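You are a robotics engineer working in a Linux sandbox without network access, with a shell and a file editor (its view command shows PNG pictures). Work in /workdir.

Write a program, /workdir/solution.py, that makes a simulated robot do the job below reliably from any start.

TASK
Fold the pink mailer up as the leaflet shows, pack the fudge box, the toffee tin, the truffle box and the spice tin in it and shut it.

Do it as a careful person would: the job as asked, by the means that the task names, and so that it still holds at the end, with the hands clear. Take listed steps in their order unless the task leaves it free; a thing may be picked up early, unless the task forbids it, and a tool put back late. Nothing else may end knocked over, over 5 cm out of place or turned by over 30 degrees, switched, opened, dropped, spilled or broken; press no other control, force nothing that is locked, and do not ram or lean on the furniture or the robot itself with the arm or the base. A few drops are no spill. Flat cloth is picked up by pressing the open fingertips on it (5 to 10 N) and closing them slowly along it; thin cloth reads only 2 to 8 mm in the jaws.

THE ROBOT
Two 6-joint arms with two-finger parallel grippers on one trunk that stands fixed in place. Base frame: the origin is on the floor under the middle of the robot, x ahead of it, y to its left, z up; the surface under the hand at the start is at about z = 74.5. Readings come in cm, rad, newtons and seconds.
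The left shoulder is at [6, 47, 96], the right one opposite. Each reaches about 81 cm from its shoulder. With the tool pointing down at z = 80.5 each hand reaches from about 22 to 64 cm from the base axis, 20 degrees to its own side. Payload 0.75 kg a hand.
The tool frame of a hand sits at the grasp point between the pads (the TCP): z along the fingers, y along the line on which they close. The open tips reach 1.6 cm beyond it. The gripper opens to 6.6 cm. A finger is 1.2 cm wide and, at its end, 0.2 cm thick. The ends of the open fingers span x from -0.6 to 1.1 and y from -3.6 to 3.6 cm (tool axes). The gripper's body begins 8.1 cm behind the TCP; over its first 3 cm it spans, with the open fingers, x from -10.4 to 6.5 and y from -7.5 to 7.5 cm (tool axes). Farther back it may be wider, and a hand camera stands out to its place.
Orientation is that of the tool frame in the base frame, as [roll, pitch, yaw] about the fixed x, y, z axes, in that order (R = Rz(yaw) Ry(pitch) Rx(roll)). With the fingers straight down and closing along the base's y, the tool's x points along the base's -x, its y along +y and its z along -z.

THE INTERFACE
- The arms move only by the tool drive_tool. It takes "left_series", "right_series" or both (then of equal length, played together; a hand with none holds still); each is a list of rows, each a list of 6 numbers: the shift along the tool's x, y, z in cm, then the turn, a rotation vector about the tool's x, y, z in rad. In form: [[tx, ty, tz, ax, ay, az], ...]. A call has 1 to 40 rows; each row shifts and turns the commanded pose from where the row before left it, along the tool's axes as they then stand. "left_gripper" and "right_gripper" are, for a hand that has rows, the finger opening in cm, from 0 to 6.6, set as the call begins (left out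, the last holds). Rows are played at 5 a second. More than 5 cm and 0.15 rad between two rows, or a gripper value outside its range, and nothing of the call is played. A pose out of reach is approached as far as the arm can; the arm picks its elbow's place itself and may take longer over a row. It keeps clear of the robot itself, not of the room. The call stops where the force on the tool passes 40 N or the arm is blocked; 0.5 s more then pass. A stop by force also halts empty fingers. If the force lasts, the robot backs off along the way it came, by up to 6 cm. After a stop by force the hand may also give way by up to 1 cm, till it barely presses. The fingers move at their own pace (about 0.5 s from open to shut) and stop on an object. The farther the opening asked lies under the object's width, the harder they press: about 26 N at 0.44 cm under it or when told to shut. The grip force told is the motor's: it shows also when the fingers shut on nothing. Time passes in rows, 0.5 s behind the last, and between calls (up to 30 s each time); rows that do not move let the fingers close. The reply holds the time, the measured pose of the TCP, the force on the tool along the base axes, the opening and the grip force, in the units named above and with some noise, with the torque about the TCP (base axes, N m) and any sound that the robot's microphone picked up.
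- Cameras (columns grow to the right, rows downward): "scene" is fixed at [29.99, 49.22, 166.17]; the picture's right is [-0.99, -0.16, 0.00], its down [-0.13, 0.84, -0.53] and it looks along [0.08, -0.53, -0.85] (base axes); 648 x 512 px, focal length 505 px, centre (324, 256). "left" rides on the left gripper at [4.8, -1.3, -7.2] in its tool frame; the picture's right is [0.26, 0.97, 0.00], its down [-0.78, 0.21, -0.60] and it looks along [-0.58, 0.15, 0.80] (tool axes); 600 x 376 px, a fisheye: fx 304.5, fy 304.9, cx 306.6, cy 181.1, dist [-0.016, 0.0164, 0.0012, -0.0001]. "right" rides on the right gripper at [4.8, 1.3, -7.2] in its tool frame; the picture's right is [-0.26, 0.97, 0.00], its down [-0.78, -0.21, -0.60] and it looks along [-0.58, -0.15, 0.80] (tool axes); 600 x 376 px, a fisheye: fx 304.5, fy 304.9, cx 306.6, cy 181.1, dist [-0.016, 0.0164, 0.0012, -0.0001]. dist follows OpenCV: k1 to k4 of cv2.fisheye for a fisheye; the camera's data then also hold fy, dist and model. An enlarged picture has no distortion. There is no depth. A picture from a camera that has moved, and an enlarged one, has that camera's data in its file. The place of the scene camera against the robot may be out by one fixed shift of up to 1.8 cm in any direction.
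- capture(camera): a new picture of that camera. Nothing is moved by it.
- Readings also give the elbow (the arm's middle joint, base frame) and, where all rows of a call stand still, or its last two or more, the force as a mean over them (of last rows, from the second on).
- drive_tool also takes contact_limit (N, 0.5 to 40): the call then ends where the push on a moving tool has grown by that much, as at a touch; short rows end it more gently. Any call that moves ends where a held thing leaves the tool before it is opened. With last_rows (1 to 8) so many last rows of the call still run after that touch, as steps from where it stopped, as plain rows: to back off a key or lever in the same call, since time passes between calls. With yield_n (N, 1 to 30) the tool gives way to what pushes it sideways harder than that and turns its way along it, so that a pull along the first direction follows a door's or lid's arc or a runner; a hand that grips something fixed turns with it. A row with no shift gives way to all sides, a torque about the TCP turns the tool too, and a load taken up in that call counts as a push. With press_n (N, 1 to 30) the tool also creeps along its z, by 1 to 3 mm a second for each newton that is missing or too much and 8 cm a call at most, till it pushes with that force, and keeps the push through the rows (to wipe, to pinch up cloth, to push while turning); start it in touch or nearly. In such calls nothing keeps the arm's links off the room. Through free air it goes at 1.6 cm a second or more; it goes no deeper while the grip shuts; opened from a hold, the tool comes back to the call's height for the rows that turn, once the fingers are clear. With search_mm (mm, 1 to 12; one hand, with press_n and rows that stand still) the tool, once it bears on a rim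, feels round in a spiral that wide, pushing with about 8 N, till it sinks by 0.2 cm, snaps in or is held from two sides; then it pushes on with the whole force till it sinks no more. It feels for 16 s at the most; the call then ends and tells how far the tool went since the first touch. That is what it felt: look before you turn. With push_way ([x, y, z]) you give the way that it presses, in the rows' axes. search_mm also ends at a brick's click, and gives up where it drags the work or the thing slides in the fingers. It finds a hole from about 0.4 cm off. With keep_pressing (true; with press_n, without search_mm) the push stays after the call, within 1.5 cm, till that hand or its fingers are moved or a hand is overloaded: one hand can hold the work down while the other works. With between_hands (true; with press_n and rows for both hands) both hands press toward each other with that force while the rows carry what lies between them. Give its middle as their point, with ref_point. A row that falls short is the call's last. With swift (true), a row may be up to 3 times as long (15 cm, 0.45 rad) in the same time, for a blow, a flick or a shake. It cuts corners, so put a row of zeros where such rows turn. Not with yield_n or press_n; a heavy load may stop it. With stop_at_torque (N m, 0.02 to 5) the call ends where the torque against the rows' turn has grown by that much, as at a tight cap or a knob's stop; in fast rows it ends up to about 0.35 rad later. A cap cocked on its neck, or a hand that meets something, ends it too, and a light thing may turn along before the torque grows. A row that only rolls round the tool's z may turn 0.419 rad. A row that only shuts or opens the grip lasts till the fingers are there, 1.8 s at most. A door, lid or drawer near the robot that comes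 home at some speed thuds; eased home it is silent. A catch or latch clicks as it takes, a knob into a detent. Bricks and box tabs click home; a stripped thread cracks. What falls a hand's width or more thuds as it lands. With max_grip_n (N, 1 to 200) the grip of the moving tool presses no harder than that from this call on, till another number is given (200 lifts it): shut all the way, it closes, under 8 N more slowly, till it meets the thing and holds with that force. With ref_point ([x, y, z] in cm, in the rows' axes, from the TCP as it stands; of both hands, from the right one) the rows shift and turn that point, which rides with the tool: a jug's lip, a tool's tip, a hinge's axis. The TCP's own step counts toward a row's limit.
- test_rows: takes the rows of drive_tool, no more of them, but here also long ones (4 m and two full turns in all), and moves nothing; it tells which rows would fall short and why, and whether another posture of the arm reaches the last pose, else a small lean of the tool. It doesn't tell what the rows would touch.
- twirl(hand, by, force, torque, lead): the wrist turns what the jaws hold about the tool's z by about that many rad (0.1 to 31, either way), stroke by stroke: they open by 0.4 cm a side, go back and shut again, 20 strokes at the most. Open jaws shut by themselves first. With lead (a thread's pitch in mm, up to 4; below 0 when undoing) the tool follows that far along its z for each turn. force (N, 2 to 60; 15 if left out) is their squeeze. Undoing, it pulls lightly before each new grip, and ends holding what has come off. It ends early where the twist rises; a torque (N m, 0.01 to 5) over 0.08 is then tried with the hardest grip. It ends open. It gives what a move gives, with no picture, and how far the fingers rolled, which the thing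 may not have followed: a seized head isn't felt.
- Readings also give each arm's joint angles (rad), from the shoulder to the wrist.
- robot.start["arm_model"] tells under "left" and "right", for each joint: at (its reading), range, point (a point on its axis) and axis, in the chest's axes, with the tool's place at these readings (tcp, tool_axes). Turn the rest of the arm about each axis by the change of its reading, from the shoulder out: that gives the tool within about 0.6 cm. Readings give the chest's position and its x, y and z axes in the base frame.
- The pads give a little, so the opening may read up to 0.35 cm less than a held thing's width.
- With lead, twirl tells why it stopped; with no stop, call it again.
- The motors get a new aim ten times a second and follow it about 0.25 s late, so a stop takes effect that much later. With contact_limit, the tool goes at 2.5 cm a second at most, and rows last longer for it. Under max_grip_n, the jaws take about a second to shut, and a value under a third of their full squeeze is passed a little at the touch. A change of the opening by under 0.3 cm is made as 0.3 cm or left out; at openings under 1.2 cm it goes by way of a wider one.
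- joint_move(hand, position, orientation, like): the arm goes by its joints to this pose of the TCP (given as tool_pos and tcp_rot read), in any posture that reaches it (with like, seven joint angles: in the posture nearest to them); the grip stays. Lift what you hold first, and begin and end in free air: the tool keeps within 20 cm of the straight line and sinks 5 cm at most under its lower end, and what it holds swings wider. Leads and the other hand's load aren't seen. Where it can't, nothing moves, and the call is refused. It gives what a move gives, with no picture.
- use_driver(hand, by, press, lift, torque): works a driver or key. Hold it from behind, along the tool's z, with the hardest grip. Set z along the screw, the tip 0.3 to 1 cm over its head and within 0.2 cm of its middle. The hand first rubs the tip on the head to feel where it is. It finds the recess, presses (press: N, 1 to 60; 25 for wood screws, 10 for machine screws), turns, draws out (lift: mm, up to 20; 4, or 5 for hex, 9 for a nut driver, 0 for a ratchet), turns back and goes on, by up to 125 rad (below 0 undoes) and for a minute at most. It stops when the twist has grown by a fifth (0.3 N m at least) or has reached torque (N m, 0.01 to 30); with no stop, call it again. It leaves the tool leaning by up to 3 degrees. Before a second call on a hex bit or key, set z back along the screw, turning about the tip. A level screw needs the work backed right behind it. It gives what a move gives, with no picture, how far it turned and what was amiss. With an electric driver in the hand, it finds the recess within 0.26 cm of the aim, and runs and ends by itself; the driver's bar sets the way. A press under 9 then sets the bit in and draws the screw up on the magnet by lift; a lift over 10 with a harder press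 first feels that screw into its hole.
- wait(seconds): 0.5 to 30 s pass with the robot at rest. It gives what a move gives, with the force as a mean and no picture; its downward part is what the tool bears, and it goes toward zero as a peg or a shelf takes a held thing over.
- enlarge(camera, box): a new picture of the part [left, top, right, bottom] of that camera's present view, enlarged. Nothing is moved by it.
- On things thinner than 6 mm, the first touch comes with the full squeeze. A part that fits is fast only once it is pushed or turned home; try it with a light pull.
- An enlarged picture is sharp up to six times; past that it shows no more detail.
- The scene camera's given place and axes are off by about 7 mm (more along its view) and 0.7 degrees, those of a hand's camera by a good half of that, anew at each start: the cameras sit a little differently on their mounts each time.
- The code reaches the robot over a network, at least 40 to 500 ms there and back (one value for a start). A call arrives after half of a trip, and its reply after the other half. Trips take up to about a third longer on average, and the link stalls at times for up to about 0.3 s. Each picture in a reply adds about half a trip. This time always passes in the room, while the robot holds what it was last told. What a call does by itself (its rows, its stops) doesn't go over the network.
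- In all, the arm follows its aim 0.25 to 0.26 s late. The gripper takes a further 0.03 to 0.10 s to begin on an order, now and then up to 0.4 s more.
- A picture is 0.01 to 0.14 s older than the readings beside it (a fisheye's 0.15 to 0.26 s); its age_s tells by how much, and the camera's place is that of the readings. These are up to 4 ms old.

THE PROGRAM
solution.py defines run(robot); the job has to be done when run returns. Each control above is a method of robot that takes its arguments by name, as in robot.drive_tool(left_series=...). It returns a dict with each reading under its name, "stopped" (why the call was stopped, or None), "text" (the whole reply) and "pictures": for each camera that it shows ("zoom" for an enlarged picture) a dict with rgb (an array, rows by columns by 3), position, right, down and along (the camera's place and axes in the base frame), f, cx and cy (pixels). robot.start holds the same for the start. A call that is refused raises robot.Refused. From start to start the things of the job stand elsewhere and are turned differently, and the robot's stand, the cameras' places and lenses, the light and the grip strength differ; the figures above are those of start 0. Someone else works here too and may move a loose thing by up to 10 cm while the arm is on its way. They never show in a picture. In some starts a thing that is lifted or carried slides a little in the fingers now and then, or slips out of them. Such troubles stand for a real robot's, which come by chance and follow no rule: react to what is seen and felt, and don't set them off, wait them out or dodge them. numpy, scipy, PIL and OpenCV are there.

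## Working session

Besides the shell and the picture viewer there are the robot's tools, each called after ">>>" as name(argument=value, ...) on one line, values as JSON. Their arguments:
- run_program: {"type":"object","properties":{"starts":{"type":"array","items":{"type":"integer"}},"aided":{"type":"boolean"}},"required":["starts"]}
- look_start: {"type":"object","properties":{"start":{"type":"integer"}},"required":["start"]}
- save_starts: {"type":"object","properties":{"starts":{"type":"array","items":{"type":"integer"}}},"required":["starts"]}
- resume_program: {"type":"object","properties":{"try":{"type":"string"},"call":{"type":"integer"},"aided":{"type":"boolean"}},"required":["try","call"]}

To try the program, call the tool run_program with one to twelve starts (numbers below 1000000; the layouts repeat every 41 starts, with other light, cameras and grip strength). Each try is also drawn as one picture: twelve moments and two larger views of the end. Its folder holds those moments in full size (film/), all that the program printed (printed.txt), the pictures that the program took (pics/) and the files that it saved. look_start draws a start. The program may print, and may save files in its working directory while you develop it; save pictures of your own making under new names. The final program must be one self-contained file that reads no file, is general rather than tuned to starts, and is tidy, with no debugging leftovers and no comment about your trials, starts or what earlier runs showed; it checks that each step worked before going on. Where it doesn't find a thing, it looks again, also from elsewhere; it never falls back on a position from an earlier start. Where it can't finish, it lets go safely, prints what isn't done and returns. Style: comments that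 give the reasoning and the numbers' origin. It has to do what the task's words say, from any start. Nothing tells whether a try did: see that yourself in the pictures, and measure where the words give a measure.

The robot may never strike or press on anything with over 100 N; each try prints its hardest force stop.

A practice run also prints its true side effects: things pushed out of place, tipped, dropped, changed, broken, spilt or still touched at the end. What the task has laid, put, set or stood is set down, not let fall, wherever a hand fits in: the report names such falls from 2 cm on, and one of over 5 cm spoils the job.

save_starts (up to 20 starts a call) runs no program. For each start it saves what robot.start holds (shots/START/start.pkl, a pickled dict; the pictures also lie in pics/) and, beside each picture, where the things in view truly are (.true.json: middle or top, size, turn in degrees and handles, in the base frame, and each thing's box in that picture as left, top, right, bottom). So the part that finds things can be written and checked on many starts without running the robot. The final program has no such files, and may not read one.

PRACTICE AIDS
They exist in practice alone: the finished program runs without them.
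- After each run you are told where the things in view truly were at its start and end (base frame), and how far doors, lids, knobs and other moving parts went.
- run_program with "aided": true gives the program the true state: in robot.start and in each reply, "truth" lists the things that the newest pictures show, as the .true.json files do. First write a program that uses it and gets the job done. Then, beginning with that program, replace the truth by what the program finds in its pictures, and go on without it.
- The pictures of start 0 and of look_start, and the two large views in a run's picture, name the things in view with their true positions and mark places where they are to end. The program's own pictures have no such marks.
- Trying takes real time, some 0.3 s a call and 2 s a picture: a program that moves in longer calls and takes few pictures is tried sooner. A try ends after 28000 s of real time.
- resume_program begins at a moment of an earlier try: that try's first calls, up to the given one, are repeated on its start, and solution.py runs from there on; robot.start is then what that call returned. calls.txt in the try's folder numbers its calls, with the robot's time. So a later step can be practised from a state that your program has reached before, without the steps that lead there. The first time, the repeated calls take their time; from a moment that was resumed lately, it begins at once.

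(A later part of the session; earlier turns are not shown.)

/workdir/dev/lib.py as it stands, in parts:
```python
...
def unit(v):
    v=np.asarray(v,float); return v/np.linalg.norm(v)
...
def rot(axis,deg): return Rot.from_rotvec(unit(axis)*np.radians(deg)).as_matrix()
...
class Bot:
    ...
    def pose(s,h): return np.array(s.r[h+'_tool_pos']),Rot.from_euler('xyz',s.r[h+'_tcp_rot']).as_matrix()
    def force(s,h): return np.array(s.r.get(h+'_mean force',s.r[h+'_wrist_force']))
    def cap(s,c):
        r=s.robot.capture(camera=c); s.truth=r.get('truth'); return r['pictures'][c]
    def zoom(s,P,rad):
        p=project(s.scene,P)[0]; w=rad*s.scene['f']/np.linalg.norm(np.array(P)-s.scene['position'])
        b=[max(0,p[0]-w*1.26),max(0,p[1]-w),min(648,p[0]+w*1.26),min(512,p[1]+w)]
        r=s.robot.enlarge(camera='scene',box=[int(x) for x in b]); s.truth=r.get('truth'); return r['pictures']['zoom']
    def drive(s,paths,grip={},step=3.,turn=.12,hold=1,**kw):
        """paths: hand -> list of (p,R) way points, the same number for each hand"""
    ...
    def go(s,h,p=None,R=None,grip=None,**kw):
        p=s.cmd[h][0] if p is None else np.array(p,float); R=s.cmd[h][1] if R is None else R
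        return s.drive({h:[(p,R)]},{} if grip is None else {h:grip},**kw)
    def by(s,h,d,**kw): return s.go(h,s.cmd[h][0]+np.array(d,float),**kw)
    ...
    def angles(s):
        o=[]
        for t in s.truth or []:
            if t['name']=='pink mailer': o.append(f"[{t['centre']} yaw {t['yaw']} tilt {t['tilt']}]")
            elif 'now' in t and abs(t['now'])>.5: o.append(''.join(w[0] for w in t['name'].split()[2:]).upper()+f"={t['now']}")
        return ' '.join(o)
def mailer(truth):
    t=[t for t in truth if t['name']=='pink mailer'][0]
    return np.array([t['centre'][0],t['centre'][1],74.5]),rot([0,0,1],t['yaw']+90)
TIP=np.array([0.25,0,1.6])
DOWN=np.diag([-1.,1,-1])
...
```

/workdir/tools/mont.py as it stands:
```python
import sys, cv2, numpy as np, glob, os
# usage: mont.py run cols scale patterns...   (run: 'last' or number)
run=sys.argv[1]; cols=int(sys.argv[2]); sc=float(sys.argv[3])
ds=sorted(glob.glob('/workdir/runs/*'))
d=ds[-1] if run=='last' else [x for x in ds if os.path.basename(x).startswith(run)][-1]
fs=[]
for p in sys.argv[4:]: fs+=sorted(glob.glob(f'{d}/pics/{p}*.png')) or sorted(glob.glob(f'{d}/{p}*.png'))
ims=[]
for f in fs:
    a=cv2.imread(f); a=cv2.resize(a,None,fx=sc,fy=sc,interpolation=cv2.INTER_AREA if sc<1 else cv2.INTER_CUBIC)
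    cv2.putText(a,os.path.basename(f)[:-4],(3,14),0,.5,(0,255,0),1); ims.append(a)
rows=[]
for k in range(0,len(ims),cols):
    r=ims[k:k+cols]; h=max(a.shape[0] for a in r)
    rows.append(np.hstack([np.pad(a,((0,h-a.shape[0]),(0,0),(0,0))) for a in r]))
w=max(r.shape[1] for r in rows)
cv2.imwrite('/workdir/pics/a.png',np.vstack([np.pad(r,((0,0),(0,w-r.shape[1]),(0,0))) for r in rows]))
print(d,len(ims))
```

View /workdir/pics/a.png

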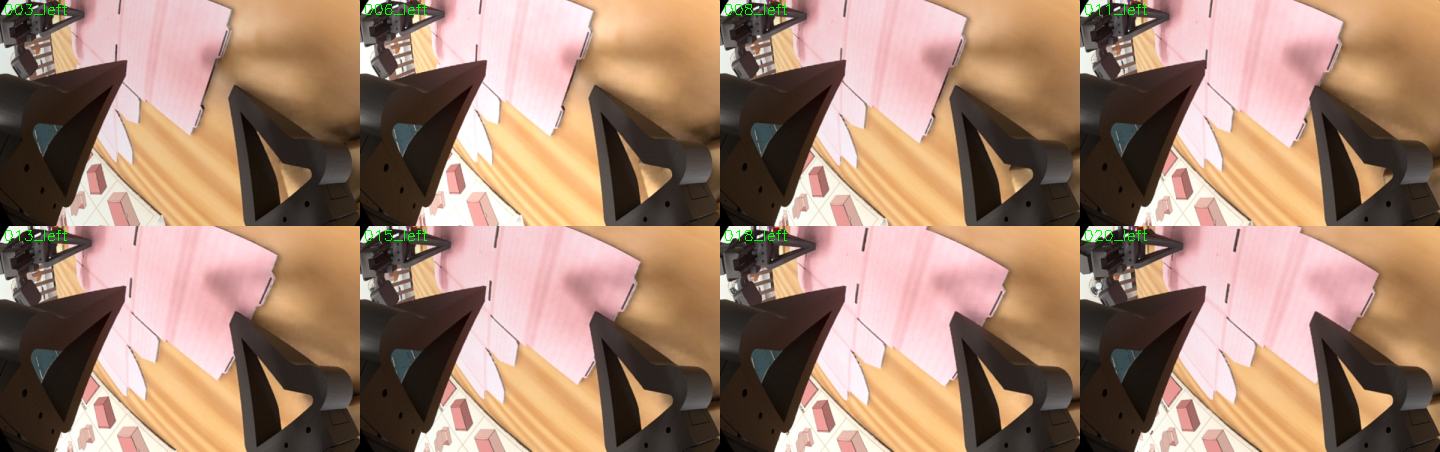

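```bash
cd /workdir; cat > solution.py <<'E'
import sys; sys.path.insert(0,'/workdir/dev')
from lib import *
def run(robot):
    b=Bot(robot); O,M=mailer(robot.start['truth'])
    W=lambda u,v,w:O+M@np.array([u,v,w])
    tl=np.array([.25,3.3,1.6])
    def look(tag):
        b.cap('left'); p,R=b.pose('left'); print(tag,b.r['clock'],M.T@(p+R@tl-O),b.force('left'),b.angles())
    Rr=M@rot(X,30)@DOWN; Rl=M@rot(X,-45)@DOWN
    b.drive({'right':[(W(0,-4,6)-Rr@TIP,Rr)],'left':[(W(0,22.5,6)-Rl@tl,Rl)]},{'right':0,'left':6.6})
    b.drive({'right':[(W(0,-4,-1)-Rr@TIP,Rr)],'left':[(W(0,22.5,1.2)-Rl@tl,Rl)]},step=1)
    look('near')
    pw=dict(press_n=2,push_way=[float(x) for x in Rl.T@-Z])
    b.by('left',[0,0,0],hold=10,**pw); print(b.r['text'].split('\n')[-3:])
    look('down')
    for i in range(4):
        b.by('left',M@[0,-.8,0],step=.2,**pw); look('in')
    for i in range(3):
        b.by('left',M@[0,-.5,1],step=.3); look('up')
E
```

```text
(no output)
```

>>> run_program(starts=[5], aided=true)

```text
start 5: the program ran to its end; ended at 23 s after 19 calls; force stops 0; side effects: gift is still touched; gift left inner is still touched; picture: runs/008_start5/film.png
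truly, at the start (base frame, cm): pink mailer middle [33.4, -2.4, 74.6], turned -93.0 degrees; fudge box middle [41.5, 40.4, 76.3], turned 143.0 degrees; pink mailer inside top [33.8, -2.4, 74.8], turned -93.0 degrees; toffee tin middle [35.6, 33.6, 76.3], turned 132.0 degrees; truffle box middle [34.4, -45.9, 76.3], turned 6.0 degrees; spice tin middle [34.0, -36.9, 76.3], turned -5.0 degrees; pink mailer left outer wall middle [34.2, 9.8, 74.6], turned to -0.0 degrees (shut 90.0, open 0.0); pink mailer left wall top middle [34.4, 13.1, 74.6], turned to 0.0 degrees (shut 90.0, open 0.0); pink mailer left inner wall middle [34.6, 16.2, 74.6], turned to 0.0 degrees (shut 90.0, open 0.0); pink mailer left front ear middle [25.7, 9.6, 74.6], turned to -0.0 degrees (shut 90.0, open 0.0); pink mailer left back ear middle [42.5, 8.6, 74.6], turned to 0.0 degrees (shut 90.0, open 0.0); pink mailer right inner wall middle [32.3, -21.0, 74.6], turned to 0.0 degrees (shut 90.0, open 0.0); pink mailer right wall top middle [32.5, -17.8, 74.6], turned to 0.0 degrees (shut 90.0, open 0.0); pink mailer front wall middle [24.9, -1.9, 74.6], turned to 0.0 degrees (shut 90.0, open 0.0); pink mailer back wall middle [42.0, -2.9, 74.6], turned to -0.0 degrees (shut 90.0, open 0.0); pink mailer right outer wall middle [32.7, -14.6, 74.6], turned to -0.0 degrees (shut 90.0, open 0.0)
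truly, at the end (base frame, cm): pink mailer middle [33.7, -4.0, 74.6], turned -92.0 degrees; fudge box middle [41.5, 40.4, 76.3], turned 143.0 degrees; pink mailer inside top [34.1, -4.0, 74.8], turned -92.0 degrees; toffee tin middle [35.6, 33.6, 76.3], turned 132.0 degrees; truffle box middle [34.4, -45.9, 76.3], turned 6.0 degrees; spice tin middle [34.0, -36.9, 76.3], turned -5.0 degrees; pink mailer left inner wall middle [34.4, 14.6, 75.4], turned to 7.2 degrees (shut 90.0, open 0.0); pink mailer left wall top middle [34.3, 11.5, 74.7], turned to 6.4 degrees (shut 90.0, open 0.0); pink mailer back wall middle [42.3, -4.3, 74.7], turned to 0.0 degrees (shut 90.0, open 0.0); pink mailer left outer wall middle [34.2, 8.3, 74.6], turned to -0.0 degrees (shut 90.0, open 0.0); pink mailer right outer wall middle [33.3, -16.2, 74.7], turned to 0.0 degrees (shut 90.0, open 0.0); pink mailer front wall middle [25.2, -3.7, 74.7], turned to 0.0 degrees (shut 90.0, open 0.0); pink mailer right back ear middle [41.7, -15.8, 74.7], turned to 0.0 degrees (shut 90.0, open 0.0); pink mailer right front ear middle [24.9, -15.2, 74.7], turned to 0.0 degrees (shut 90.0, open 0.0); pink mailer right wall top middle [33.2, -19.5, 74.7], turned to -0.0 degrees (shut 90.0, open 0.0); pink mailer left back ear middle [42.6, 7.2, 74.7], turned to 0.0 degrees (shut 90.0, open 0.0)
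truly, parts that move: pink mailer left outer wall turns from 90 (shut) to 0 (open) degrees: -0 at the start, -0 to 1.2 on the way, -0 at the end; pink mailer left wall top turns from 90 (shut) to 0 (open) degrees: 0 at the start, 0 to 6.4 on the way, 6.4 at the end; pink mailer left inner wall turns from 90 (shut) to 0 (open) degrees: 0 at the start, 0 to 7.2 on the way, 7.2 at the end; pink mailer left front ear turns from 90 (shut) to 0 (open) degrees: -0 at the start, -0 to -0 on the way, 0 at the end; pink mailer left back ear turns from 90 (shut) to 0 (open) degrees: 0 at the start, 0 to 0 on the way, 0 at the end; pink mailer right inner wall turns from 90 (shut) to 0 (open) degrees: 0 at the start, 0 to 0 on the way, 0 at the end; pink mailer right wall top turns from 90 (shut) to 0 (open) degrees: 0 at the start, 0 to 0 on the way, -0 at the end; pink mailer front wall turns from 90 (shut) to 0 (open) degrees: 0 at the start, 0 to 0 on the way, 0 at the end
near 5.0 [ 0.22 22.12  1.85] [-1.3  0.8  5.2] [[33.5, -2.2, 74.6] yaw -94.0 tilt 0]
["left joints allow a turn about the tool's z of: [2.094, -4.014]", 'chest position: [-0.03, 0.01, 96.01]', 'chest axes: [[1.0, 0.0, 0.0002], [0.0, 1.0, 0.0001], [-0.0002, -0.0001, 1.0]]']
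down 8.3 [ 0.09 22.18  0.7 ] [-3.05  2.2   5.17] [[33.6, -2.2, 74.6] yaw -94.0 tilt 0]
in 10.2 [ 0.12 21.78  0.56] [-6.4  4.9  3.9] [[33.6, -2.2, 74.6] yaw -94.0 tilt 0]
in 12.2 [ 0.25 21.04  0.54] [-7.2  8.7  7.1] [[33.6, -2.1, 74.6] yaw -94.0 tilt 0]
in 14.2 [ 0.56 20.88  0.54] [-7.1 17.7  9.5] [[33.7, -2.3, 74.6] yaw -94.0 tilt 0]
in 16.2 [ 0.56 20.17  0.56] [-7.2 16.8  6.5] [[33.7, -3.0, 74.6] yaw -93.0 tilt 0]
up 18.2 [ 0.56 20.16  0.52] [ 0.  17.7 -3.1] [[33.7, -3.0, 74.6] yaw -93.0 tilt 0]
up 20.2 [-0.09 19.48  0.99] [-0.5 11.4 -8.6] [[33.7, -3.7, 74.6] yaw -92.0 tilt 0] LIW=1.3 LWT=1.4 LOW=1.2
up 22.3 [-0.05 19.07  1.97] [-1.5 14.3 -5.3] [[33.7, -4.0, 74.6] yaw -92.0 tilt 0] LIW=7.2 LWT=6.4
```

```bash
cd /workdir; rm runs/*/pics/000_*; python3 tools/mont.py last 5 .6 '0[0-9][0-9]_left'
```

```text
/workdir/runs/008_start5 9
```

View /workdir/pics/a.png

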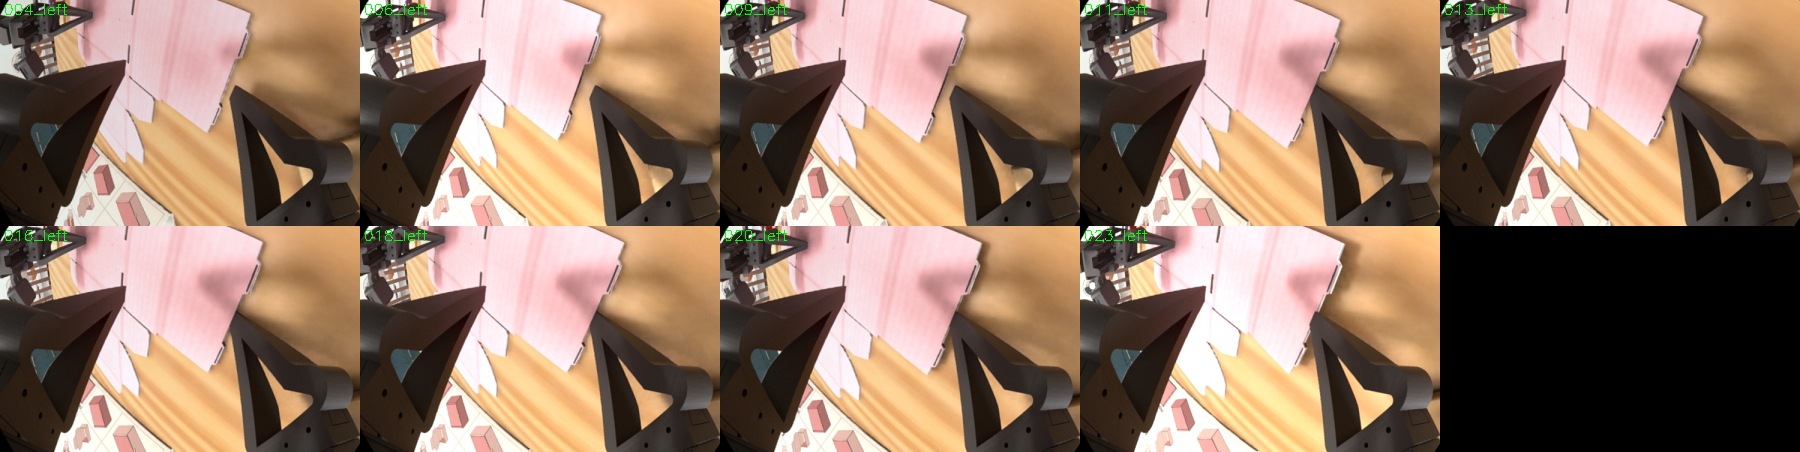

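```bash
cd /workdir; cat > solution.py <<'E'
import sys; sys.path.insert(0,'/workdir/dev')
from lib import *
def run(robot):
    b=Bot(robot); b.cap('left'); O,M=mailer(b.truth)
    W=lambda u,v,w:O+M@np.array([u,v,w])
    tl=np.array([.25,3.3,1.6]); Rl=b.cmd['left'][1]
    def look(tag):
        b.cap('left'); p,R=b.pose('left'); print(tag,b.r['clock'],M.T@(p+R@tl-O),b.force('left'),b.angles())
    look('0')
    for v,w in ((20.3,3.5),(19,4.5),(17,4.5),(15,4.5),(13,4.5),(17,4.5),(11,4.5),(9.5,4.5),(14,4.5),(8.5,4.5),(14,4.5)):
        b.go('left',W(0,v,w)-Rl@tl,step=.5); look(str((v,w)))
E
```

```text
(no output)
```

>>> resume_program(try="008_start5", call=19, aided=true)

```text
start 5: the program ran to its end; ended at 52 s after 25 calls; force stops 0; side effects: gift is still touched; picture: runs/009_start5/film.png
truly, at the start (base frame, cm): pink mailer middle [33.4, -2.4, 74.6], turned -93.0 degrees; fudge box middle [41.5, 40.4, 76.3], turned 143.0 degrees; pink mailer inside top [33.8, -2.4, 74.8], turned -93.0 degrees; toffee tin middle [35.6, 33.6, 76.3], turned 132.0 degrees; truffle box middle [34.4, -45.9, 76.3], turned 6.0 degrees; spice tin middle [34.0, -36.9, 76.3], turned -5.0 degrees; pink mailer left outer wall middle [34.2, 9.8, 74.6], turned to -0.0 degrees (shut 90.0, open 0.0); pink mailer left wall top middle [34.4, 13.1, 74.6], turned to 0.0 degrees (shut 90.0, open 0.0); pink mailer left inner wall middle [34.6, 16.2, 74.6], turned to 0.0 degrees (shut 90.0, open 0.0); pink mailer left front ear middle [25.7, 9.6, 74.6], turned to -0.0 degrees (shut 90.0, open 0.0); pink mailer left back ear middle [42.5, 8.6, 74.6], turned to 0.0 degrees (shut 90.0, open 0.0); pink mailer right inner wall middle [32.3, -21.0, 74.6],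 turned to 0.0 degrees (shut 90.0, open 0.0); pink mailer right wall top middle [32.5, -17.8, 74.6], turned to 0.0 degrees (shut 90.0, open 0.0); pink mailer front wall middle [24.9, -1.9, 74.6], turned to 0.0 degrees (shut 90.0, open 0.0); pink mailer back wall middle [42.0, -2.9, 74.6], turned to -0.0 degrees (shut 90.0, open 0.0); pink mailer right outer wall middle [32.7, -14.6, 74.6], turned to -0.0 degrees (shut 90.0, open 0.0)
truly, at the end (base frame, cm): pink mailer middle [33.8, -3.9, 74.6], turned -92.0 degrees; fudge box middle [41.5, 40.4, 76.3], turned 143.0 degrees; pink mailer inside top [34.2, -3.9, 74.8], turned -92.0 degrees; toffee tin middle [35.6, 33.6, 76.3], turned 132.0 degrees; truffle box middle [34.4, -45.9, 76.3], turned 6.0 degrees; spice tin middle [34.0, -36.9, 76.3], turned -5.0 degrees; pink mailer left outer wall middle [34.2, 8.3, 74.6], turned to -0.0 degrees (shut 90.0, open 0.0); pink mailer back wall middle [42.3, -4.2, 74.6], turned to 0.0 degrees (shut 90.0, open 0.0); pink mailer left wall top middle [34.4, 11.6, 74.7], turned to 2.8 degrees (shut 90.0, open 0.0); pink mailer left inner wall middle [34.5, 14.3, 76.1], turned to 28.1 degrees (shut 90.0, open 0.0); pink mailer right outer wall middle [33.3, -16.2, 74.7], turned to 0.0 degrees (shut 90.0, open 0.0); pink mailer front wall middle [25.3, -3.6, 74.7], turned to 0.0 degrees (shut 90.0, open 0.0); pink mailer right back ear middle [41.8, -15.7, 74.7], turned to 0.0 degrees (shut 90.0, open 0.0); pink mailer left front ear middle [25.8, 7.9, 74.7], turned to 0.0 degrees (shut 90.0, open 0.0); pink mailer left back ear middle [42.6, 7.2, 74.7], turned to 0.0 degrees (shut 90.0, open 0.0); pink mailer right front ear middle [24.9, -15.1, 74.7], turned to 0.0 degrees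 (shut 90.0, open 0.0)
truly, parts that move: pink mailer left outer wall turns from 90 (shut) to 0 (open) degrees: -0 at the start, -0 to 1.2 on the way, -0 at the end; pink mailer left wall top turns from 90 (shut) to 0 (open) degrees: 0 at the start, 0 to 16.6 on the way, 2.8 at the end; pink mailer left inner wall turns from 90 (shut) to 0 (open) degrees: 0 at the start, 0 to 37.9 on the way, 28.1 at the end; pink mailer left front ear turns from 90 (shut) to 0 (open) degrees: -0 at the start, -0 to -0 on the way, 0 at the end; pink mailer left back ear turns from 90 (shut) to 0 (open) degrees: 0 at the start, 0 to 0 on the way, 0 at the end; pink mailer right inner wall turns from 90 (shut) to 0 (open) degrees: 0 at the start, 0 to 0 on the way, 0 at the end; pink mailer right wall top turns from 90 (shut) to 0 (open) degrees: 0 at the start, 0 to 0 on the way, -0 at the end; pink mailer front wall turns from 90 (shut) to 0 (open) degrees: 0 at the start, 0 to 0 on the way, 0 at the end
0 22.5 [-0.06 20.59  2.02] [-2.2 14.1 -5.7] [[33.7, -4.0, 74.6] yaw -92.0 tilt 0] LIW=7.5 LWT=6.4
(20.3, 3.5) 25.2 [-0.08 19.89  3.76] [-2.2  8.1 -6.5] [[33.8, -4.0, 74.6] yaw -92.0 tilt 0] LIW=15.3 LWT=15.8
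(19, 4.5) 27.2 [-0.13 18.42  5.31] [-1.7  7.6 -2. ] [[33.8, -4.0, 74.6] yaw -92.0 tilt 0] LIW=37.9 LWT=16.6
(17, 4.5) 29.2 [-0.26 15.92  6.29] [-7.4  7.9  4.6] [[33.8, -4.0, 74.6] yaw -92.0 tilt 0] LIW=28.1 LWT=2.8
(15, 4.5) 31.2 [-0.27 13.9   6.41] [-8.   7.1  4.5] [[33.8, -4.0, 74.6] yaw -92.0 tilt 0] LIW=28.1 LWT=2.8
(13, 4.5) 33.2 [-0.2  11.96  6.54] [-8.7  8.   2.7] [[33.8, -4.0, 74.6] yaw -92.0 tilt 0] LWT=2.8 LIW=28.1
(17, 4.5) 36.1 [-0.19 15.72  5.2 ] [ 9.3 -6.8 -7. ] [[33.8, -4.0, 74.6] yaw -92.0 tilt 0] LIW=28.1 LWT=2.8
(11, 4.5) 39.6 [-0.25  9.91  6.51] [-7.5  8.7  3.5] [[33.8, -3.9, 74.6] yaw -92.0 tilt 0] LWT=2.8 LIW=28.1
(9.5, 4.5) 41.4 [-0.24  8.38  6.63] [-8.1  8.8  3.3] [[33.8, -3.9, 74.6] yaw -92.0 tilt 0] LWT=2.8
(14, 4.5) 44.5 [-0.21 12.83  5.15] [10.  -8.5 -6.8] [[33.8, -3.9, 74.6] yaw -92.0 tilt 0] LWT=2.8 LIW=28.1
(8.5, 4.5) 47.9 [-0.19  7.4   6.55] [-7.8  9.6  3.1] [[33.8, -3.9, 74.6] yaw -92.0 tilt 0] LWT=2.8
(14, 4.5) 51.2 [-0.28 12.9   5.15] [ 8.6 -8.6 -6.5] [[33.8, -3.9, 74.6] yaw -92.0 tilt 0] LWT=2.8 LIW=28.1
```

```bash
cd /workdir; rm runs/*/pics/000_*; python3 tools/mont.py last 5 .6 '0[0-9][0-9]_left'
```

```text
/workdir/runs/009_start5 14rm: cannot remove 'runs/*/pics/000_*': No such file or directory
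```

View /workdir/pics/a.png

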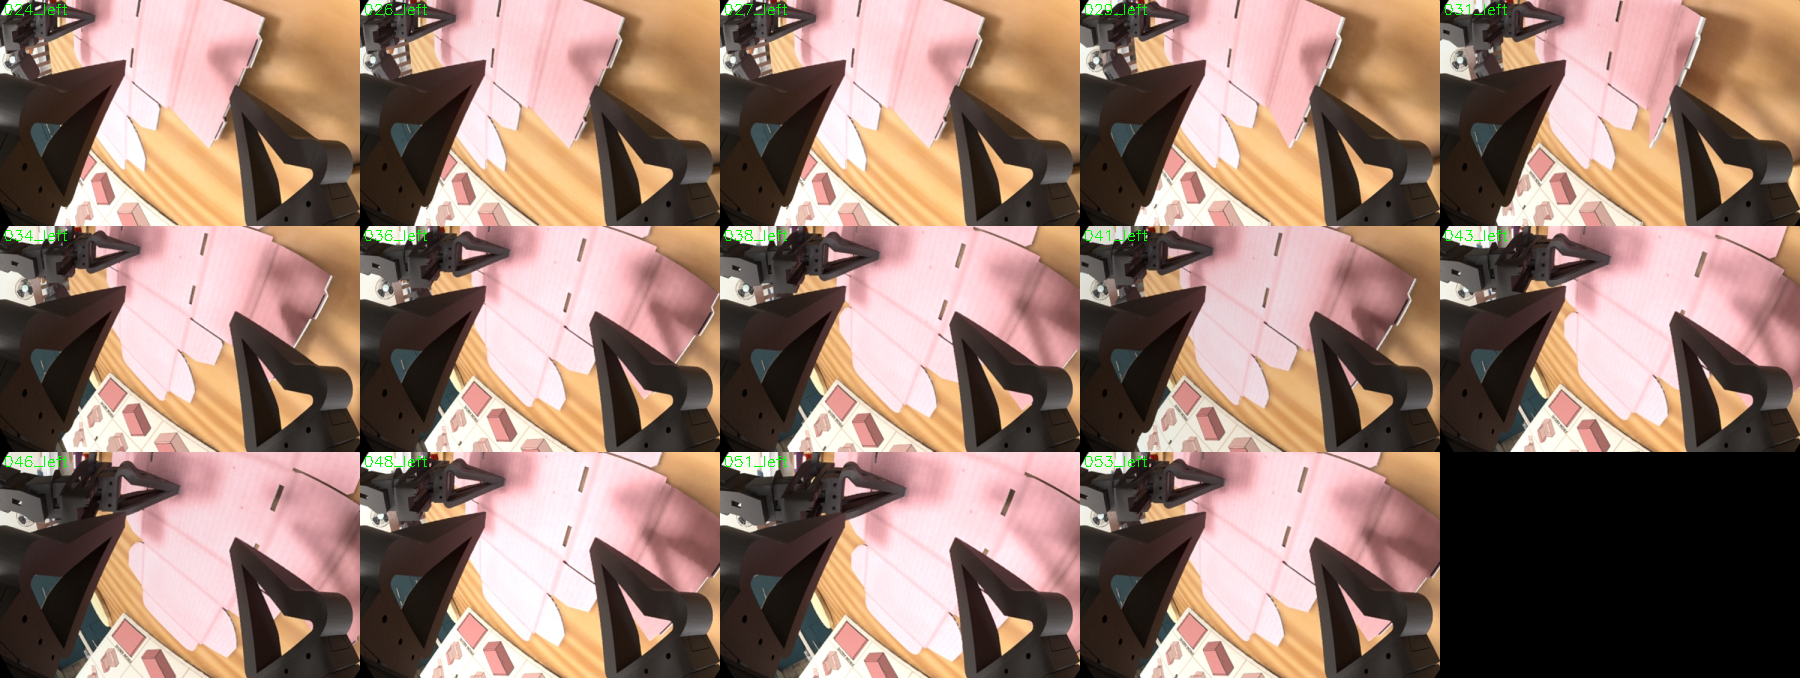

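```bash
cd /workdir; cat > solution.py <<'E'
import sys; sys.path.insert(0,'/workdir/dev')
from lib import *
def run(robot):
    b=Bot(robot); O,M=mailer(robot.start['truth'])
    W=lambda u,v,w:O+M@np.array([u,v,w])
    D=dict(start=robot.start,zoom=[],log=[],pics=[])
    b.drive({'right':[(np.array([25,-60,100.]),DOWN)],'left':[(np.array([25,55,100.]),DOWN)]})
    for u,v in ((8,0),(0,-15),(0,15),(-6,-6),(-6,6),(17,-8),(17,8)):
        D['zoom'].append(b.zoom(W(u,v,0),8 if (u,v)!=(8,0) else 22))
    rng=np.random.default_rng(1)
    for h,sg in (('left',1),('right',-1)):
        for k in range(9):
            R=rot(Z,rng.uniform(-40,40))@rot(X,-sg*rng.uniform(0,45))@rot(Y,rng.uniform(-15,15))@DOWN@rot(Z,rng.uniform(-50,50))
            p=W(rng.uniform(0,12),sg*rng.uniform(0,14),rng.uniform(8,16))
            b.go(h,p,R,hold=2); D['log'].append((h,b.cmd[h],b.r))
            D['pics'].append((h,b.cap(h),b.r))
            for j in range(6):
                d=unit(rng.normal(size=3))*rng.choice([.3,.6,1.2,2.5])
                b.by(h,d,hold=int(rng.choice([0,1,3])),step=rng.choice([.4,1,3])); D['log'].append((h,b.cmd[h],b.r))
        b.go(h,[25,sg*55,100],DOWN)
    pickle.dump(D,open(f"/workdir/dev/cal{O[0]:.0f}.pkl",'wb'))
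E
```

```text
(no output)
```

>>> run_program(starts=[3,5], aided=true)

```text
start 3: the program ran to its end; ended at 255 s after 154 calls; force stops 0; side effects: none; picture: runs/010_start3/film.png
truly, at the start (base frame, cm): pink mailer middle [35.2, 2.4, 74.6], turned -105.0 degrees; fudge box middle [58.0, 47.0, 76.3], turned 155.0 degrees; pink mailer inside top [35.6, 2.3, 74.8], turned -105.0 degrees; toffee tin middle [53.7, 39.1, 76.3], turned 144.0 degrees; truffle box middle [47.5, -36.9, 76.3], turned -50.0 degrees; spice tin middle [54.8, -31.7, 76.3], turned -61.0 degrees; pink mailer left inner wall middle [39.9, 20.4, 74.6], turned to 0.0 degrees (shut 90.0, open 0.0); pink mailer left wall top middle [39.1, 17.3, 74.6], turned to 0.0 degrees (shut 90.0, open 0.0); pink mailer left outer wall middle [38.3, 14.2, 74.6], turned to -0.0 degrees (shut 90.0, open 0.0); pink mailer left back ear middle [46.2, 11.3, 74.6], turned to 0.0 degrees (shut 90.0, open 0.0); pink mailer left front ear middle [30.0, 15.6, 74.6], turned to -0.0 degrees (shut 90.0, open 0.0); pink mailer left lid wing middle [54.3, 8.0, 74.6], turned to 0.0 degrees (shut 90.0, open 0.0); pink mailer right front ear middle [24.1, -6.6, 74.6], turned to -0.0 degrees (shut 90.0, open 0.0); pink mailer right outer wall middle [32.1, -9.5, 74.6], turned to -0.0 degrees (shut 90.0, open 0.0); pink mailer right wall top middle [31.3, -12.6, 74.6], turned to 0.0 degrees (shut 90.0, open 0.0); pink mailer right inner wall middle [30.5, -15.7, 74.6], turned to 0.0 degrees (shut 90.0, open 0.0)
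truly, at the end (base frame, cm): pink mailer middle [35.2, 2.4, 74.6], turned -105.0 degrees; fudge box middle [58.0, 47.0, 76.3], turned 155.0 degrees; pink mailer inside top [35.6, 2.3, 74.8], turned -105.0 degrees; toffee tin middle [53.7, 39.1, 76.3], turned 144.0 degrees; truffle box middle [47.5, -36.9, 76.3], turned -50.0 degrees; spice tin middle [54.8, -31.7, 76.3], turned -61.0 degrees; second sweets board middle [51.1, -34.3, 74.9], turned -54.0 degrees; first sweets board middle [55.8, 43.0, 74.9], turned 151.0 degrees; pink mailer left inner wall middle [39.9, 20.4, 74.6], turned to 0.0 degrees (shut 90.0, open 0.0)
truly, parts that move: pink mailer left inner wall turns from 90 (shut) to 0 (open) degrees: 0 at the start, 0 to 0 on the way, 0 at the end; pink mailer left wall top turns from 90 (shut) to 0 (open) degrees: 0 at the start, 0 to 0 on the way, 0 at the end; pink mailer left outer wall turns from 90 (shut) to 0 (open) degrees: -0 at the start, -0 to -0 on the way, -0 at the end; pink mailer left back ear turns from 90 (shut) to 0 (open) degrees: 0 at the start, 0 to 0 on the way, 0 at the end; pink mailer left front ear turns from 90 (shut) to 0 (open) degrees: -0 at the start, -0 to -0 on the way, -0 at the end; pink mailer left lid wing turns from 90 (shut) to 0 (open) degrees: 0 at the start, 0 to 0 on the way, 0 at the end; pink mailer right front ear turns from 90 (shut) to 0 (open) degrees: -0 at the start, -0 to -0 on the way, -0 at the end; pink mailer right outer wall turns from 90 (shut) to 0 (open) degrees: -0 at the start, -0 to -0 on the way, -0 at the end

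start 5: the program ran to its end; ended at 224 s after 154 calls; force stops 0; side effects: none; picture: runs/010_start5/film.png
truly, at the start (base frame, cm): pink mailer middle [33.4, -2.4, 74.6], turned -93.0 degrees; fudge box middle [41.5, 40.4, 76.3], turned 143.0 degrees; pink mailer inside top [33.8, -2.4, 74.8], turned -93.0 degrees; toffee tin middle [35.6, 33.6, 76.3], turned 132.0 degrees; truffle box middle [34.4, -45.9, 76.3], turned 6.0 degrees; spice tin middle [34.0, -36.9, 76.3], turned -5.0 degrees; pink mailer left outer wall middle [34.2, 9.8, 74.6], turned to -0.0 degrees (shut 90.0, open 0.0); pink mailer left wall top middle [34.4, 13.1, 74.6], turned to 0.0 degrees (shut 90.0, open 0.0); pink mailer left inner wall middle [34.6, 16.2, 74.6], turned to 0.0 degrees (shut 90.0, open 0.0); pink mailer left front ear middle [25.7, 9.6, 74.6], turned to -0.0 degrees (shut 90.0, open 0.0); pink mailer left back ear middle [42.5, 8.6, 74.6], turned to 0.0 degrees (shut 90.0, open 0.0); pink mailer right inner wall middle [32.3, -21.0, 74.6], turned to 0.0 degrees (shut 90.0, open 0.0); pink mailer right wall top middle [32.5, -17.8, 74.6], turned to 0.0 degrees (shut 90.0, open 0.0); pink mailer front wall middle [24.9, -1.9, 74.6], turned to 0.0 degrees (shut 90.0, open 0.0); pink mailer back wall middle [42.0, -2.9, 74.6], turned to -0.0 degrees (shut 90.0, open 0.0); pink mailer right outer wall middle [32.7, -14.6, 74.6], turned to -0.0 degrees (shut 90.0, open 0.0)
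truly, at the end (base frame, cm): pink mailer middle [33.4, -2.4, 74.6], turned -93.0 degrees; fudge box middle [41.5, 40.4, 76.3], turned 143.0 degrees; pink mailer inside top [33.8, -2.4, 74.8], turned -93.0 degrees; toffee tin middle [35.6, 33.6, 76.3], turned 132.0 degrees; truffle box middle [34.4, -45.9, 76.3], turned 6.0 degrees; spice tin middle [34.0, -36.9, 76.3], turned -5.0 degrees; second sweets board middle [34.2, -41.4, 74.9], turned 2.0 degrees; first sweets board middle [38.6, 37.0, 74.9], turned 139.0 degrees; pink mailer right inner wall middle [32.3, -21.0, 74.6], turned to 0.0 degrees (shut 90.0, open 0.0)
truly, parts that move: pink mailer left outer wall turns from 90 (shut) to 0 (open) degrees: -0 at the start, -0 to -0 on the way, -0 at the end; pink mailer left wall top turns from 90 (shut) to 0 (open) degrees: 0 at the start, 0 to 0 on the way, 0 at the end; pink mailer left inner wall turns from 90 (shut) to 0 (open) degrees: 0 at the start, 0 to 0 on the way, 0 at the end; pink mailer left front ear turns from 90 (shut) to 0 (open) degrees: -0 at the start, -0 to -0 on the way, -0 at the end; pink mailer left back ear turns from 90 (shut) to 0 (open) degrees: 0 at the start, 0 to 0 on the way, 0 at the end; pink mailer right inner wall turns from 90 (shut) to 0 (open) degrees: 0 at the start, 0 to 0 on the way, 0 at the end; pink mailer right wall top turns from 90 (shut) to 0 (open) degrees: 0 at the start, 0 to 0 on the way, 0 at the end; pink mailer front wall turns from 90 (shut) to 0 (open) degrees: 0 at the start, 0 to 0 on the way, 0 at the end
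```

```bash
cd /workdir; cat >> dev/lib.py <<'E'
class Chain:
    def __init__(s,m,chest):
        s.q0=np.array(m['at']); s.pt=np.array(m['point'])+chest; s.ax=np.array(m['axis']); s.tcp=np.array(m['tcp'])+chest
        u,_,vt=np.linalg.svd(np.array(m['tool_axes']).T); s.R0=u@vt; s.use=[0,1,3,4,5,6]; s.range=np.array(m['range'])[s.use]
    def fk(s,q):
        R=np.eye(3); t=np.zeros(3); P=[];A=[]
        for k,j in enumerate(s.use):
            P.append(R@s.pt[j]+t); A.append(R@unit(s.ax[j]))
            Q=Rot.from_rotvec(unit(s.ax[j])*(q[k]-s.q0[j])).as_matrix()
            t=t+R@(s.pt[j]-Q@s.pt[j]); R=R@Q
        p=R@s.tcp+t; A=np.array(A); P=np.array(P)
        return p,R@s.R0,np.r_[np.cross(A,p-P).T,A.T]
    def ik(s,p,R,q):
        q=np.array(q,float)
        for i in range(40):
            p1,R1,J=s.fk(q); e=np.r_[p-p1,20*Rot.from_matrix(R@R1.T).as_rotvec()]; J[3:]*=20
            if np.abs(e).max()<1e-3: break
            d=np.linalg.solve(J.T@J+.05*np.eye(6),J.T@e); q=np.clip(q+d/max(1,np.abs(d).max()/.4),s.range[:,0],s.range[:,1])
        return q,np.linalg.norm(e)
E
python3 - <<'E'
import sys; sys.path.insert(0,'dev')
from lib import *
import glob
np.set_printoptions(precision=1)
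ims=[]
for f in sorted(glob.glob('dev/cal*.pkl')):
  D=pickle.load(open(f,'rb')); st=D['start']
  for h in('left','right'):
    C=Chain(st['arm_model'][h],np.array(st['chest position']))
    Q=[];E=[];fe=[]
    for hh,(p,R),r in D['log']:
        if hh!=h: continue
        qm=np.array(r[h+'_joint angles'])[C.use]; qc,e=C.ik(p,R,qm)
        fe.append(C.fk(qm)[0]-r[h+'_tool_pos']); Q.append(qc); E.append(qm-qc)
    Q=np.array(Q);E=np.array(E)*1000; dq=np.diff(Q,axis=0)*1000; E=E[1:]
    print(f,h,'fk err',np.abs(fe).max(0)*10)
    for j in range(6):
        up=dq[:,j]>30; dn=dq[:,j]<-30
        print('  j',j,'up %.1f±%.1f dn %.1f±%.1f'%(E[up,j].mean(),E[up,j].std(),E[dn,j].mean(),E[dn,j].std()))
    im=np.full((300,300*6,3),255,np.uint8)
    for j in range(6):
        cv2.line(im,(j*300,150),(j*300+290,150),(0,0,0)); cv2.line(im,(j*300+150,0),(j*300+150,300),(0,0,0))
        for a,e in zip(dq[:,j],E[:,j]): cv2.circle(im,(int(j*300+150+np.clip(a,-140,140)),int(150-e*6)),2,(255,0,0),-1)
    ims.append(im)
cv2.imwrite('pics/a.png',cv2.resize(np.vstack(ims),None,fx=.7,fy=.7,interpolation=cv2.INTER_AREA))
E
```

```text
dev/cal33.pkl left fk err [0.7 0.6 0.9]
  j 0 up -1.7±1.8 dn 4.1±2.1
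  j 1 up -8.3±3.7 dn 28.8±3.7
  j 2 up -11.7±3.1 dn 3.7±3.7
  j 3 up -3.2±15.0 dn 4.5±11.1
  j 4 up 0.6±2.7 dn 6.4±3.4
  j 5 up -3.1±7.6 dn 3.8±13.3
dev/cal33.pkl right fk err [0.9 0.7 0.9]
  j 0 up -10.3±4.2 dn -4.7±6.4
  j 1 up -25.6±25.5 dn 5.4±17.9
  j 2 up 26.1±34.9 dn 50.6±70.9
  j 3 up -1.7±3.7 dn -0.3±0.8
  j 4 up -15.8±32.7 dn -6.6±20.1
  j 5 up -8.7±8.5 dn -10.3±9.1
dev/cal35.pkl left fk err [0.8 0.8 1. ]
  j 0 up -4.0±1.4 dn 2.4±1.5
  j 1 up -4.9±3.7 dn 31.4±5.7
  j 2 up -14.2±6.0 dn -0.5±4.8
  j 3 up -19.6±11.2 dn -9.9±12.2
  j 4 up -0.4±3.7 dn 8.6±5.1
  j 5 up 3.2±10.8 dn 15.6±11.6
dev/cal35.pkl right fk err [0.9 0.8 1.1]
  j 0 up -17.5±17.5 dn -17.3±22.4
  j 1 up -45.6±72.3 dn 4.8±49.2
  j 2 up 78.3±83.7 dn 113.6±116.6
  j 3 up 85.8±47.2 dn -12.5±16.5
  j 4 up -112.4±108.7 dn -108.9±109.5
  j 5 up -174.6±122.2 dn -226.1±111.3
```

```bash
cd /workdir; python3 - <<'E'
import sys; sys.path.insert(0,'dev')
from lib import *
import glob
np.set_printoptions(precision=1)
D=pickle.load(open('dev/cal35.pkl','rb')); st=D['start']
for h in('right','left'):
    C=Chain(st['arm_model'][h],np.array(st['chest position']))
    ql=None;t=0
    for i,(hh,(p,R),r) in enumerate([l for l in D['log'] if l[0]==h]):
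        qm=np.array(r[h+'_joint angles'])[C.use]; qc,e=C.ik(p,R,qm)
        if ql is not None and ((h=='left' and i<22) or (h=='right' and i%7==0)): print(i,'%.1f'%(r['clock']-t),np.round(qm,1) if h=='right' else '','dq',((qc-ql)*1000).astype(int),'e',((qm-qc)*1000).astype(int),r[h+'_tool_pos']-p, [l[:200] for l in r['text'].split('\n') if 'reach' in l or 'short' in l])
        ql=qc;t=r['clock']
E
```

```text
7 2.1 [0.8 0.6 1.2 0.3 1.1 0.1] dq [ 142  294 -627 -227  414  100] e [ -1 -14  12   2  -3   0] [-0.1 -0.2  0.4] []
14 2.1 [0.7 1.2 0.3 0.3 1.7 0.7] dq [ -57  326 -636   -5  645  668] e [  21  103 -170  -13   -2 -120] [-0.6  0.6  0.7] ['right hand out of reach, approached as far as the arm can: row 6 (row 6: joint 2 at its end (1 is at the shoulder); short by 0.4 cm and 0.105 rad)']
21 4.0 [ 0.8  0.6  1.7 -0.2  0.7  2.4] dq [ 103 -438  947 -493 -694 1656] e [ -26  -37  169  -37 -274  -97] [ 0.7 -0.9 -2.1] []
28 5.7 [ 0.6  0.7  1.2  0.8  1.1 -1. ] dq [ -179   167  -297   884    96 -3131] e [  -9  -84  160   84  -70 -283] [-1.3 -0.8  0.7] []
35 3.1 [ 0.9  0.7  1.4 -0.2  0.6  0.7] dq [ 297 -104  153 -854 -241 1487] e [   0 -117  277  -16 -299  -94] [-1.1 -0.9 -0.5] []
42 2.4 [ 0.6  0.6  1.7  0.8  0.9 -0.7] dq [ -304  -355   801   851  -116 -1111] e [ -37   27   62   96  -58 -319] [ 0.3 -1.2 -2.2] []
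49 2.2 [ 0.7  0.5  1.8  0.9  0.8 -0.1] dq [ 134   79  -90   80 -157  635] e [ -41  -26  107  146  -44 -378] [-0.3 -1.6 -0.7] []
56 2.2 [0.6 0.6 1.6 0.6 1.2 0.1] dq [ -63   76 -144 -186  462  114] e [ -26  -35  101    1 -108 -251] [ 0.5 -1.6 -1.3] []
1 2.3  dq [-53   0 -40 -53  58  25] e [ 3 -9  6  0 -8 -5] [-0.1 -0.   0.3] []
2 1.3  dq [ 19  -4  34  42 -29 -35] e [-1 -4 -8 -9  0  3] [ 0.3 -0.1  0.5] []
3 1.5  dq [  7  30  -4  42 -17 -43] e [ -1 -13  -2  -9   0   1] [ 0.2 -0.   0.6] []
4 1.6  dq [-31 -70  55 -21  29   2] e [  3  24 -12 -13  -3   8] [ 0.1 -0.1 -1. ] []
5 1.5  dq [ 20 -16  38  34 -24 -24] e [ -3  27 -12 -16   6  12] [ 0.1  0.  -1.1] []
6 1.4  dq [ -44  -12   70  105    5 -150] e [  3  23 -11 -17   0  14] [-0.  -0.1 -0.9] []
7 2.9  dq [ 235  180 -285 -615 -231 1616] e [ -5  -7   3 -10   9   3] [0.  0.3 0.2] []
8 2.2  dq [ 13  -2   5 -24  -8  33] e [-4 -5 -3 -8  7  0] [0.2 0.1 0.3] []
9 1.3  dq [ -5  25   3  84 -21 -89] e [  0  -9  -5 -20   8  12] [ 0.  -0.1  0.6] []
10 1.9  dq [-19  23 -11  83   0 -97] e [  2  -8   4 -23   6  17] [-0.2  0.   0.3] []
11 1.7  dq [  0   3 -12 -29   7  30] e [  1  -8   1 -22   0  12] [-0.  -0.   0.3] []
12 2.5  dq [ 51 -29  49 -69 -41 103] e [ -4  22 -10 -25   7  16] [ 0.1  0.1 -1. ] []
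13 1.9  dq [ 17 -10  40  53 -31 -42] e [ -2  30  -8 -35   5  29] [ 0.1  0.3 -1.5] []
14 2.1  dq [-165   33 -123 -232   55  400] e [  0  -4   3  19   0 -26] [-0.1  0.   0.2] []
15 2.7  dq [ -47  -10   55  268  -17 -301] e [  2   5 -11 -41  12  38] [-0.  -0.2 -0. ] []
16 2.9  dq [ -19  -69  103  189  -13 -204] e [  2  28 -12 -41   9  37] [-0.2 -0.1 -1.3] []
17 1.3  dq [  0 -18  22  17  -2 -17] e [  1  28 -13 -40   9  35] [-0.1 -0.1 -1.3] []
18 1.3  dq [ -8  -9  -4 -42  13  37] e [  3  30  -7 -28   0  23] [-0.1 -0.  -1.5] []
19 1.4  dq [   7  -21  -12 -144   19  151] e [ -5  28   0 -21   2  16] [-0.   0.4 -1.7] []
20 1.2  dq [  21   15  -37 -120    7  135] e [ -3  13   0 -21   2  17] [-0.   0.3 -0.8] []
21 2.3  dq [  59  121 -380 -193  595  595] e [-2 -6  1 -9  1 -1] [0.1 0.2 0.2] []
```

```bash
cd /workdir; python3 - <<'E'
import sys; sys.path.insert(0,'dev')
from lib import *
import glob
np.set_printoptions(precision=1)
ims=[]
for f in sorted(glob.glob('dev/cal*.pkl')):
  D=pickle.load(open(f,'rb')); st=D['start']
  for h in('left','right'):
    C=Chain(st['arm_model'][h],np.array(st['chest position']))
    Q=[];E=[];T=[];mf=[]
    for hh,(p,R),r in D['log']:
        if hh!=h: continue
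        if 'out of reach' in r['text']: break
        qm=np.array(r[h+'_joint angles'])[C.use]; 
        qm,_=C.ik(np.array(r[h+'_tool_pos']),Rot.from_euler('xyz',r[h+'_tcp_rot']).as_matrix(),qm)
        qc,e=C.ik(p,R,qm); J=C.fk(qm)[2]
        F=np.array(r.get(h+'_mean force',r[h+'_wrist_force'])); T.append(J[:3].T@F/100+J[3:].T@np.array(r[h+'_torque']))
        Q.append(qc); E.append(qm-qc); mf.append(h+'_mean force' in r)
    Q=np.array(Q);E=np.array(E)*1000;T=np.array(T); dq=np.diff(Q,axis=0)*1000
    print(f,h,len(Q))
    im=np.full((300,300*6,3),255,np.uint8)
    for j in range(6):
        a=np.polyfit(T[:,j],E[:,j],1); print('  j',j,'e=%.1f*tau+%.1f  res %.1f  range'%(a[0],a[1],np.std(E[:,j]-np.polyval(a,T[:,j]))),np.percentile(E[:,j],[8,92]))
        cv2.line(im,(j*300,150),(j*300+290,150),(0,0,0)); cv2.line(im,(j*300+150,0),(j*300+150,300),(0,0,0))
        for t,e,m in zip(T[:,j],E[:,j],mf): cv2.circle(im,(int(j*300+150+t*(25 if j<3 else 200)),int(150-e*4)),3,(255,0,0) if m else (0,0,255),-1)
    ims.append(im)
cv2.imwrite('pics/a.png',cv2.resize(np.vstack(ims),None,fx=.6,fy=.6,interpolation=cv2.INTER_AREA))
E
```

```text
dev/cal33.pkl left 63
  j 0 e=0.7*tau+0.9  res 2.9  range [-2.9  5.2]
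  j 1 e=3.5*tau+6.3  res 15.7  range [-11.3  30.2]
  j 2 e=2.0*tau+-5.0  res 4.0  range [-13.9   5.7]
  j 3 e=2.5*tau+1.3  res 11.7  range [-11.9  24.3]
  j 4 e=-0.5*tau+2.8  res 4.4  range [-3.4  9.6]
  j 5 e=-56.5*tau+-0.1  res 10.0  range [-16.7  11.9]
dev/cal33.pkl right 15
  j 0 e=-0.4*tau+0.8  res 3.3  range [-2.9  5. ]
  j 1 e=1.7*tau+7.6  res 15.5  range [-9.6 27.4]
  j 2 e=1.2*tau+-6.5  res 15.3  range [-12.5   9.4]
  j 3 e=-0.3*tau+-1.2  res 3.6  range [-6.2  4.7]
  j 4 e=0.5*tau+3.2  res 7.4  range [-4.7  9.4]
  j 5 e=-23.3*tau+2.5  res 4.3  range [-3.2  6.7]
dev/cal35.pkl left 63
  j 0 e=1.3*tau+-0.4  res 2.7  range [-4.6  3.1]
  j 1 e=5.0*tau+9.3  res 15.1  range [-8.5 30.8]
  j 2 e=2.3*tau+-7.2  res 5.4  range [-19.1   4.2]
  j 3 e=-4.7*tau+-12.5  res 9.9  range [-25.1  -4.3]
  j 4 e=-0.7*tau+3.5  res 6.0  range [-5.4 11.5]
  j 5 e=-62.2*tau+7.4  res 10.0  range [-2.7 17. ]
dev/cal35.pkl right 14
  j 0 e=-1.5*tau+1.4  res 2.6  range [-2.   4.9]
  j 1 e=0.8*tau+7.1  res 17.0  range [-8.6 31. ]
  j 2 e=2.1*tau+-3.5  res 3.6  range [-11.4   7.5]
  j 3 e=-2.7*tau+3.3  res 3.0  range [-0.9  8.3]
  j 4 e=-1.1*tau+5.2  res 4.4  range [-0.8 10.2]
  j 5 e=-25.0*tau+0.5  res 2.6  range [-3.8  3.3]
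```

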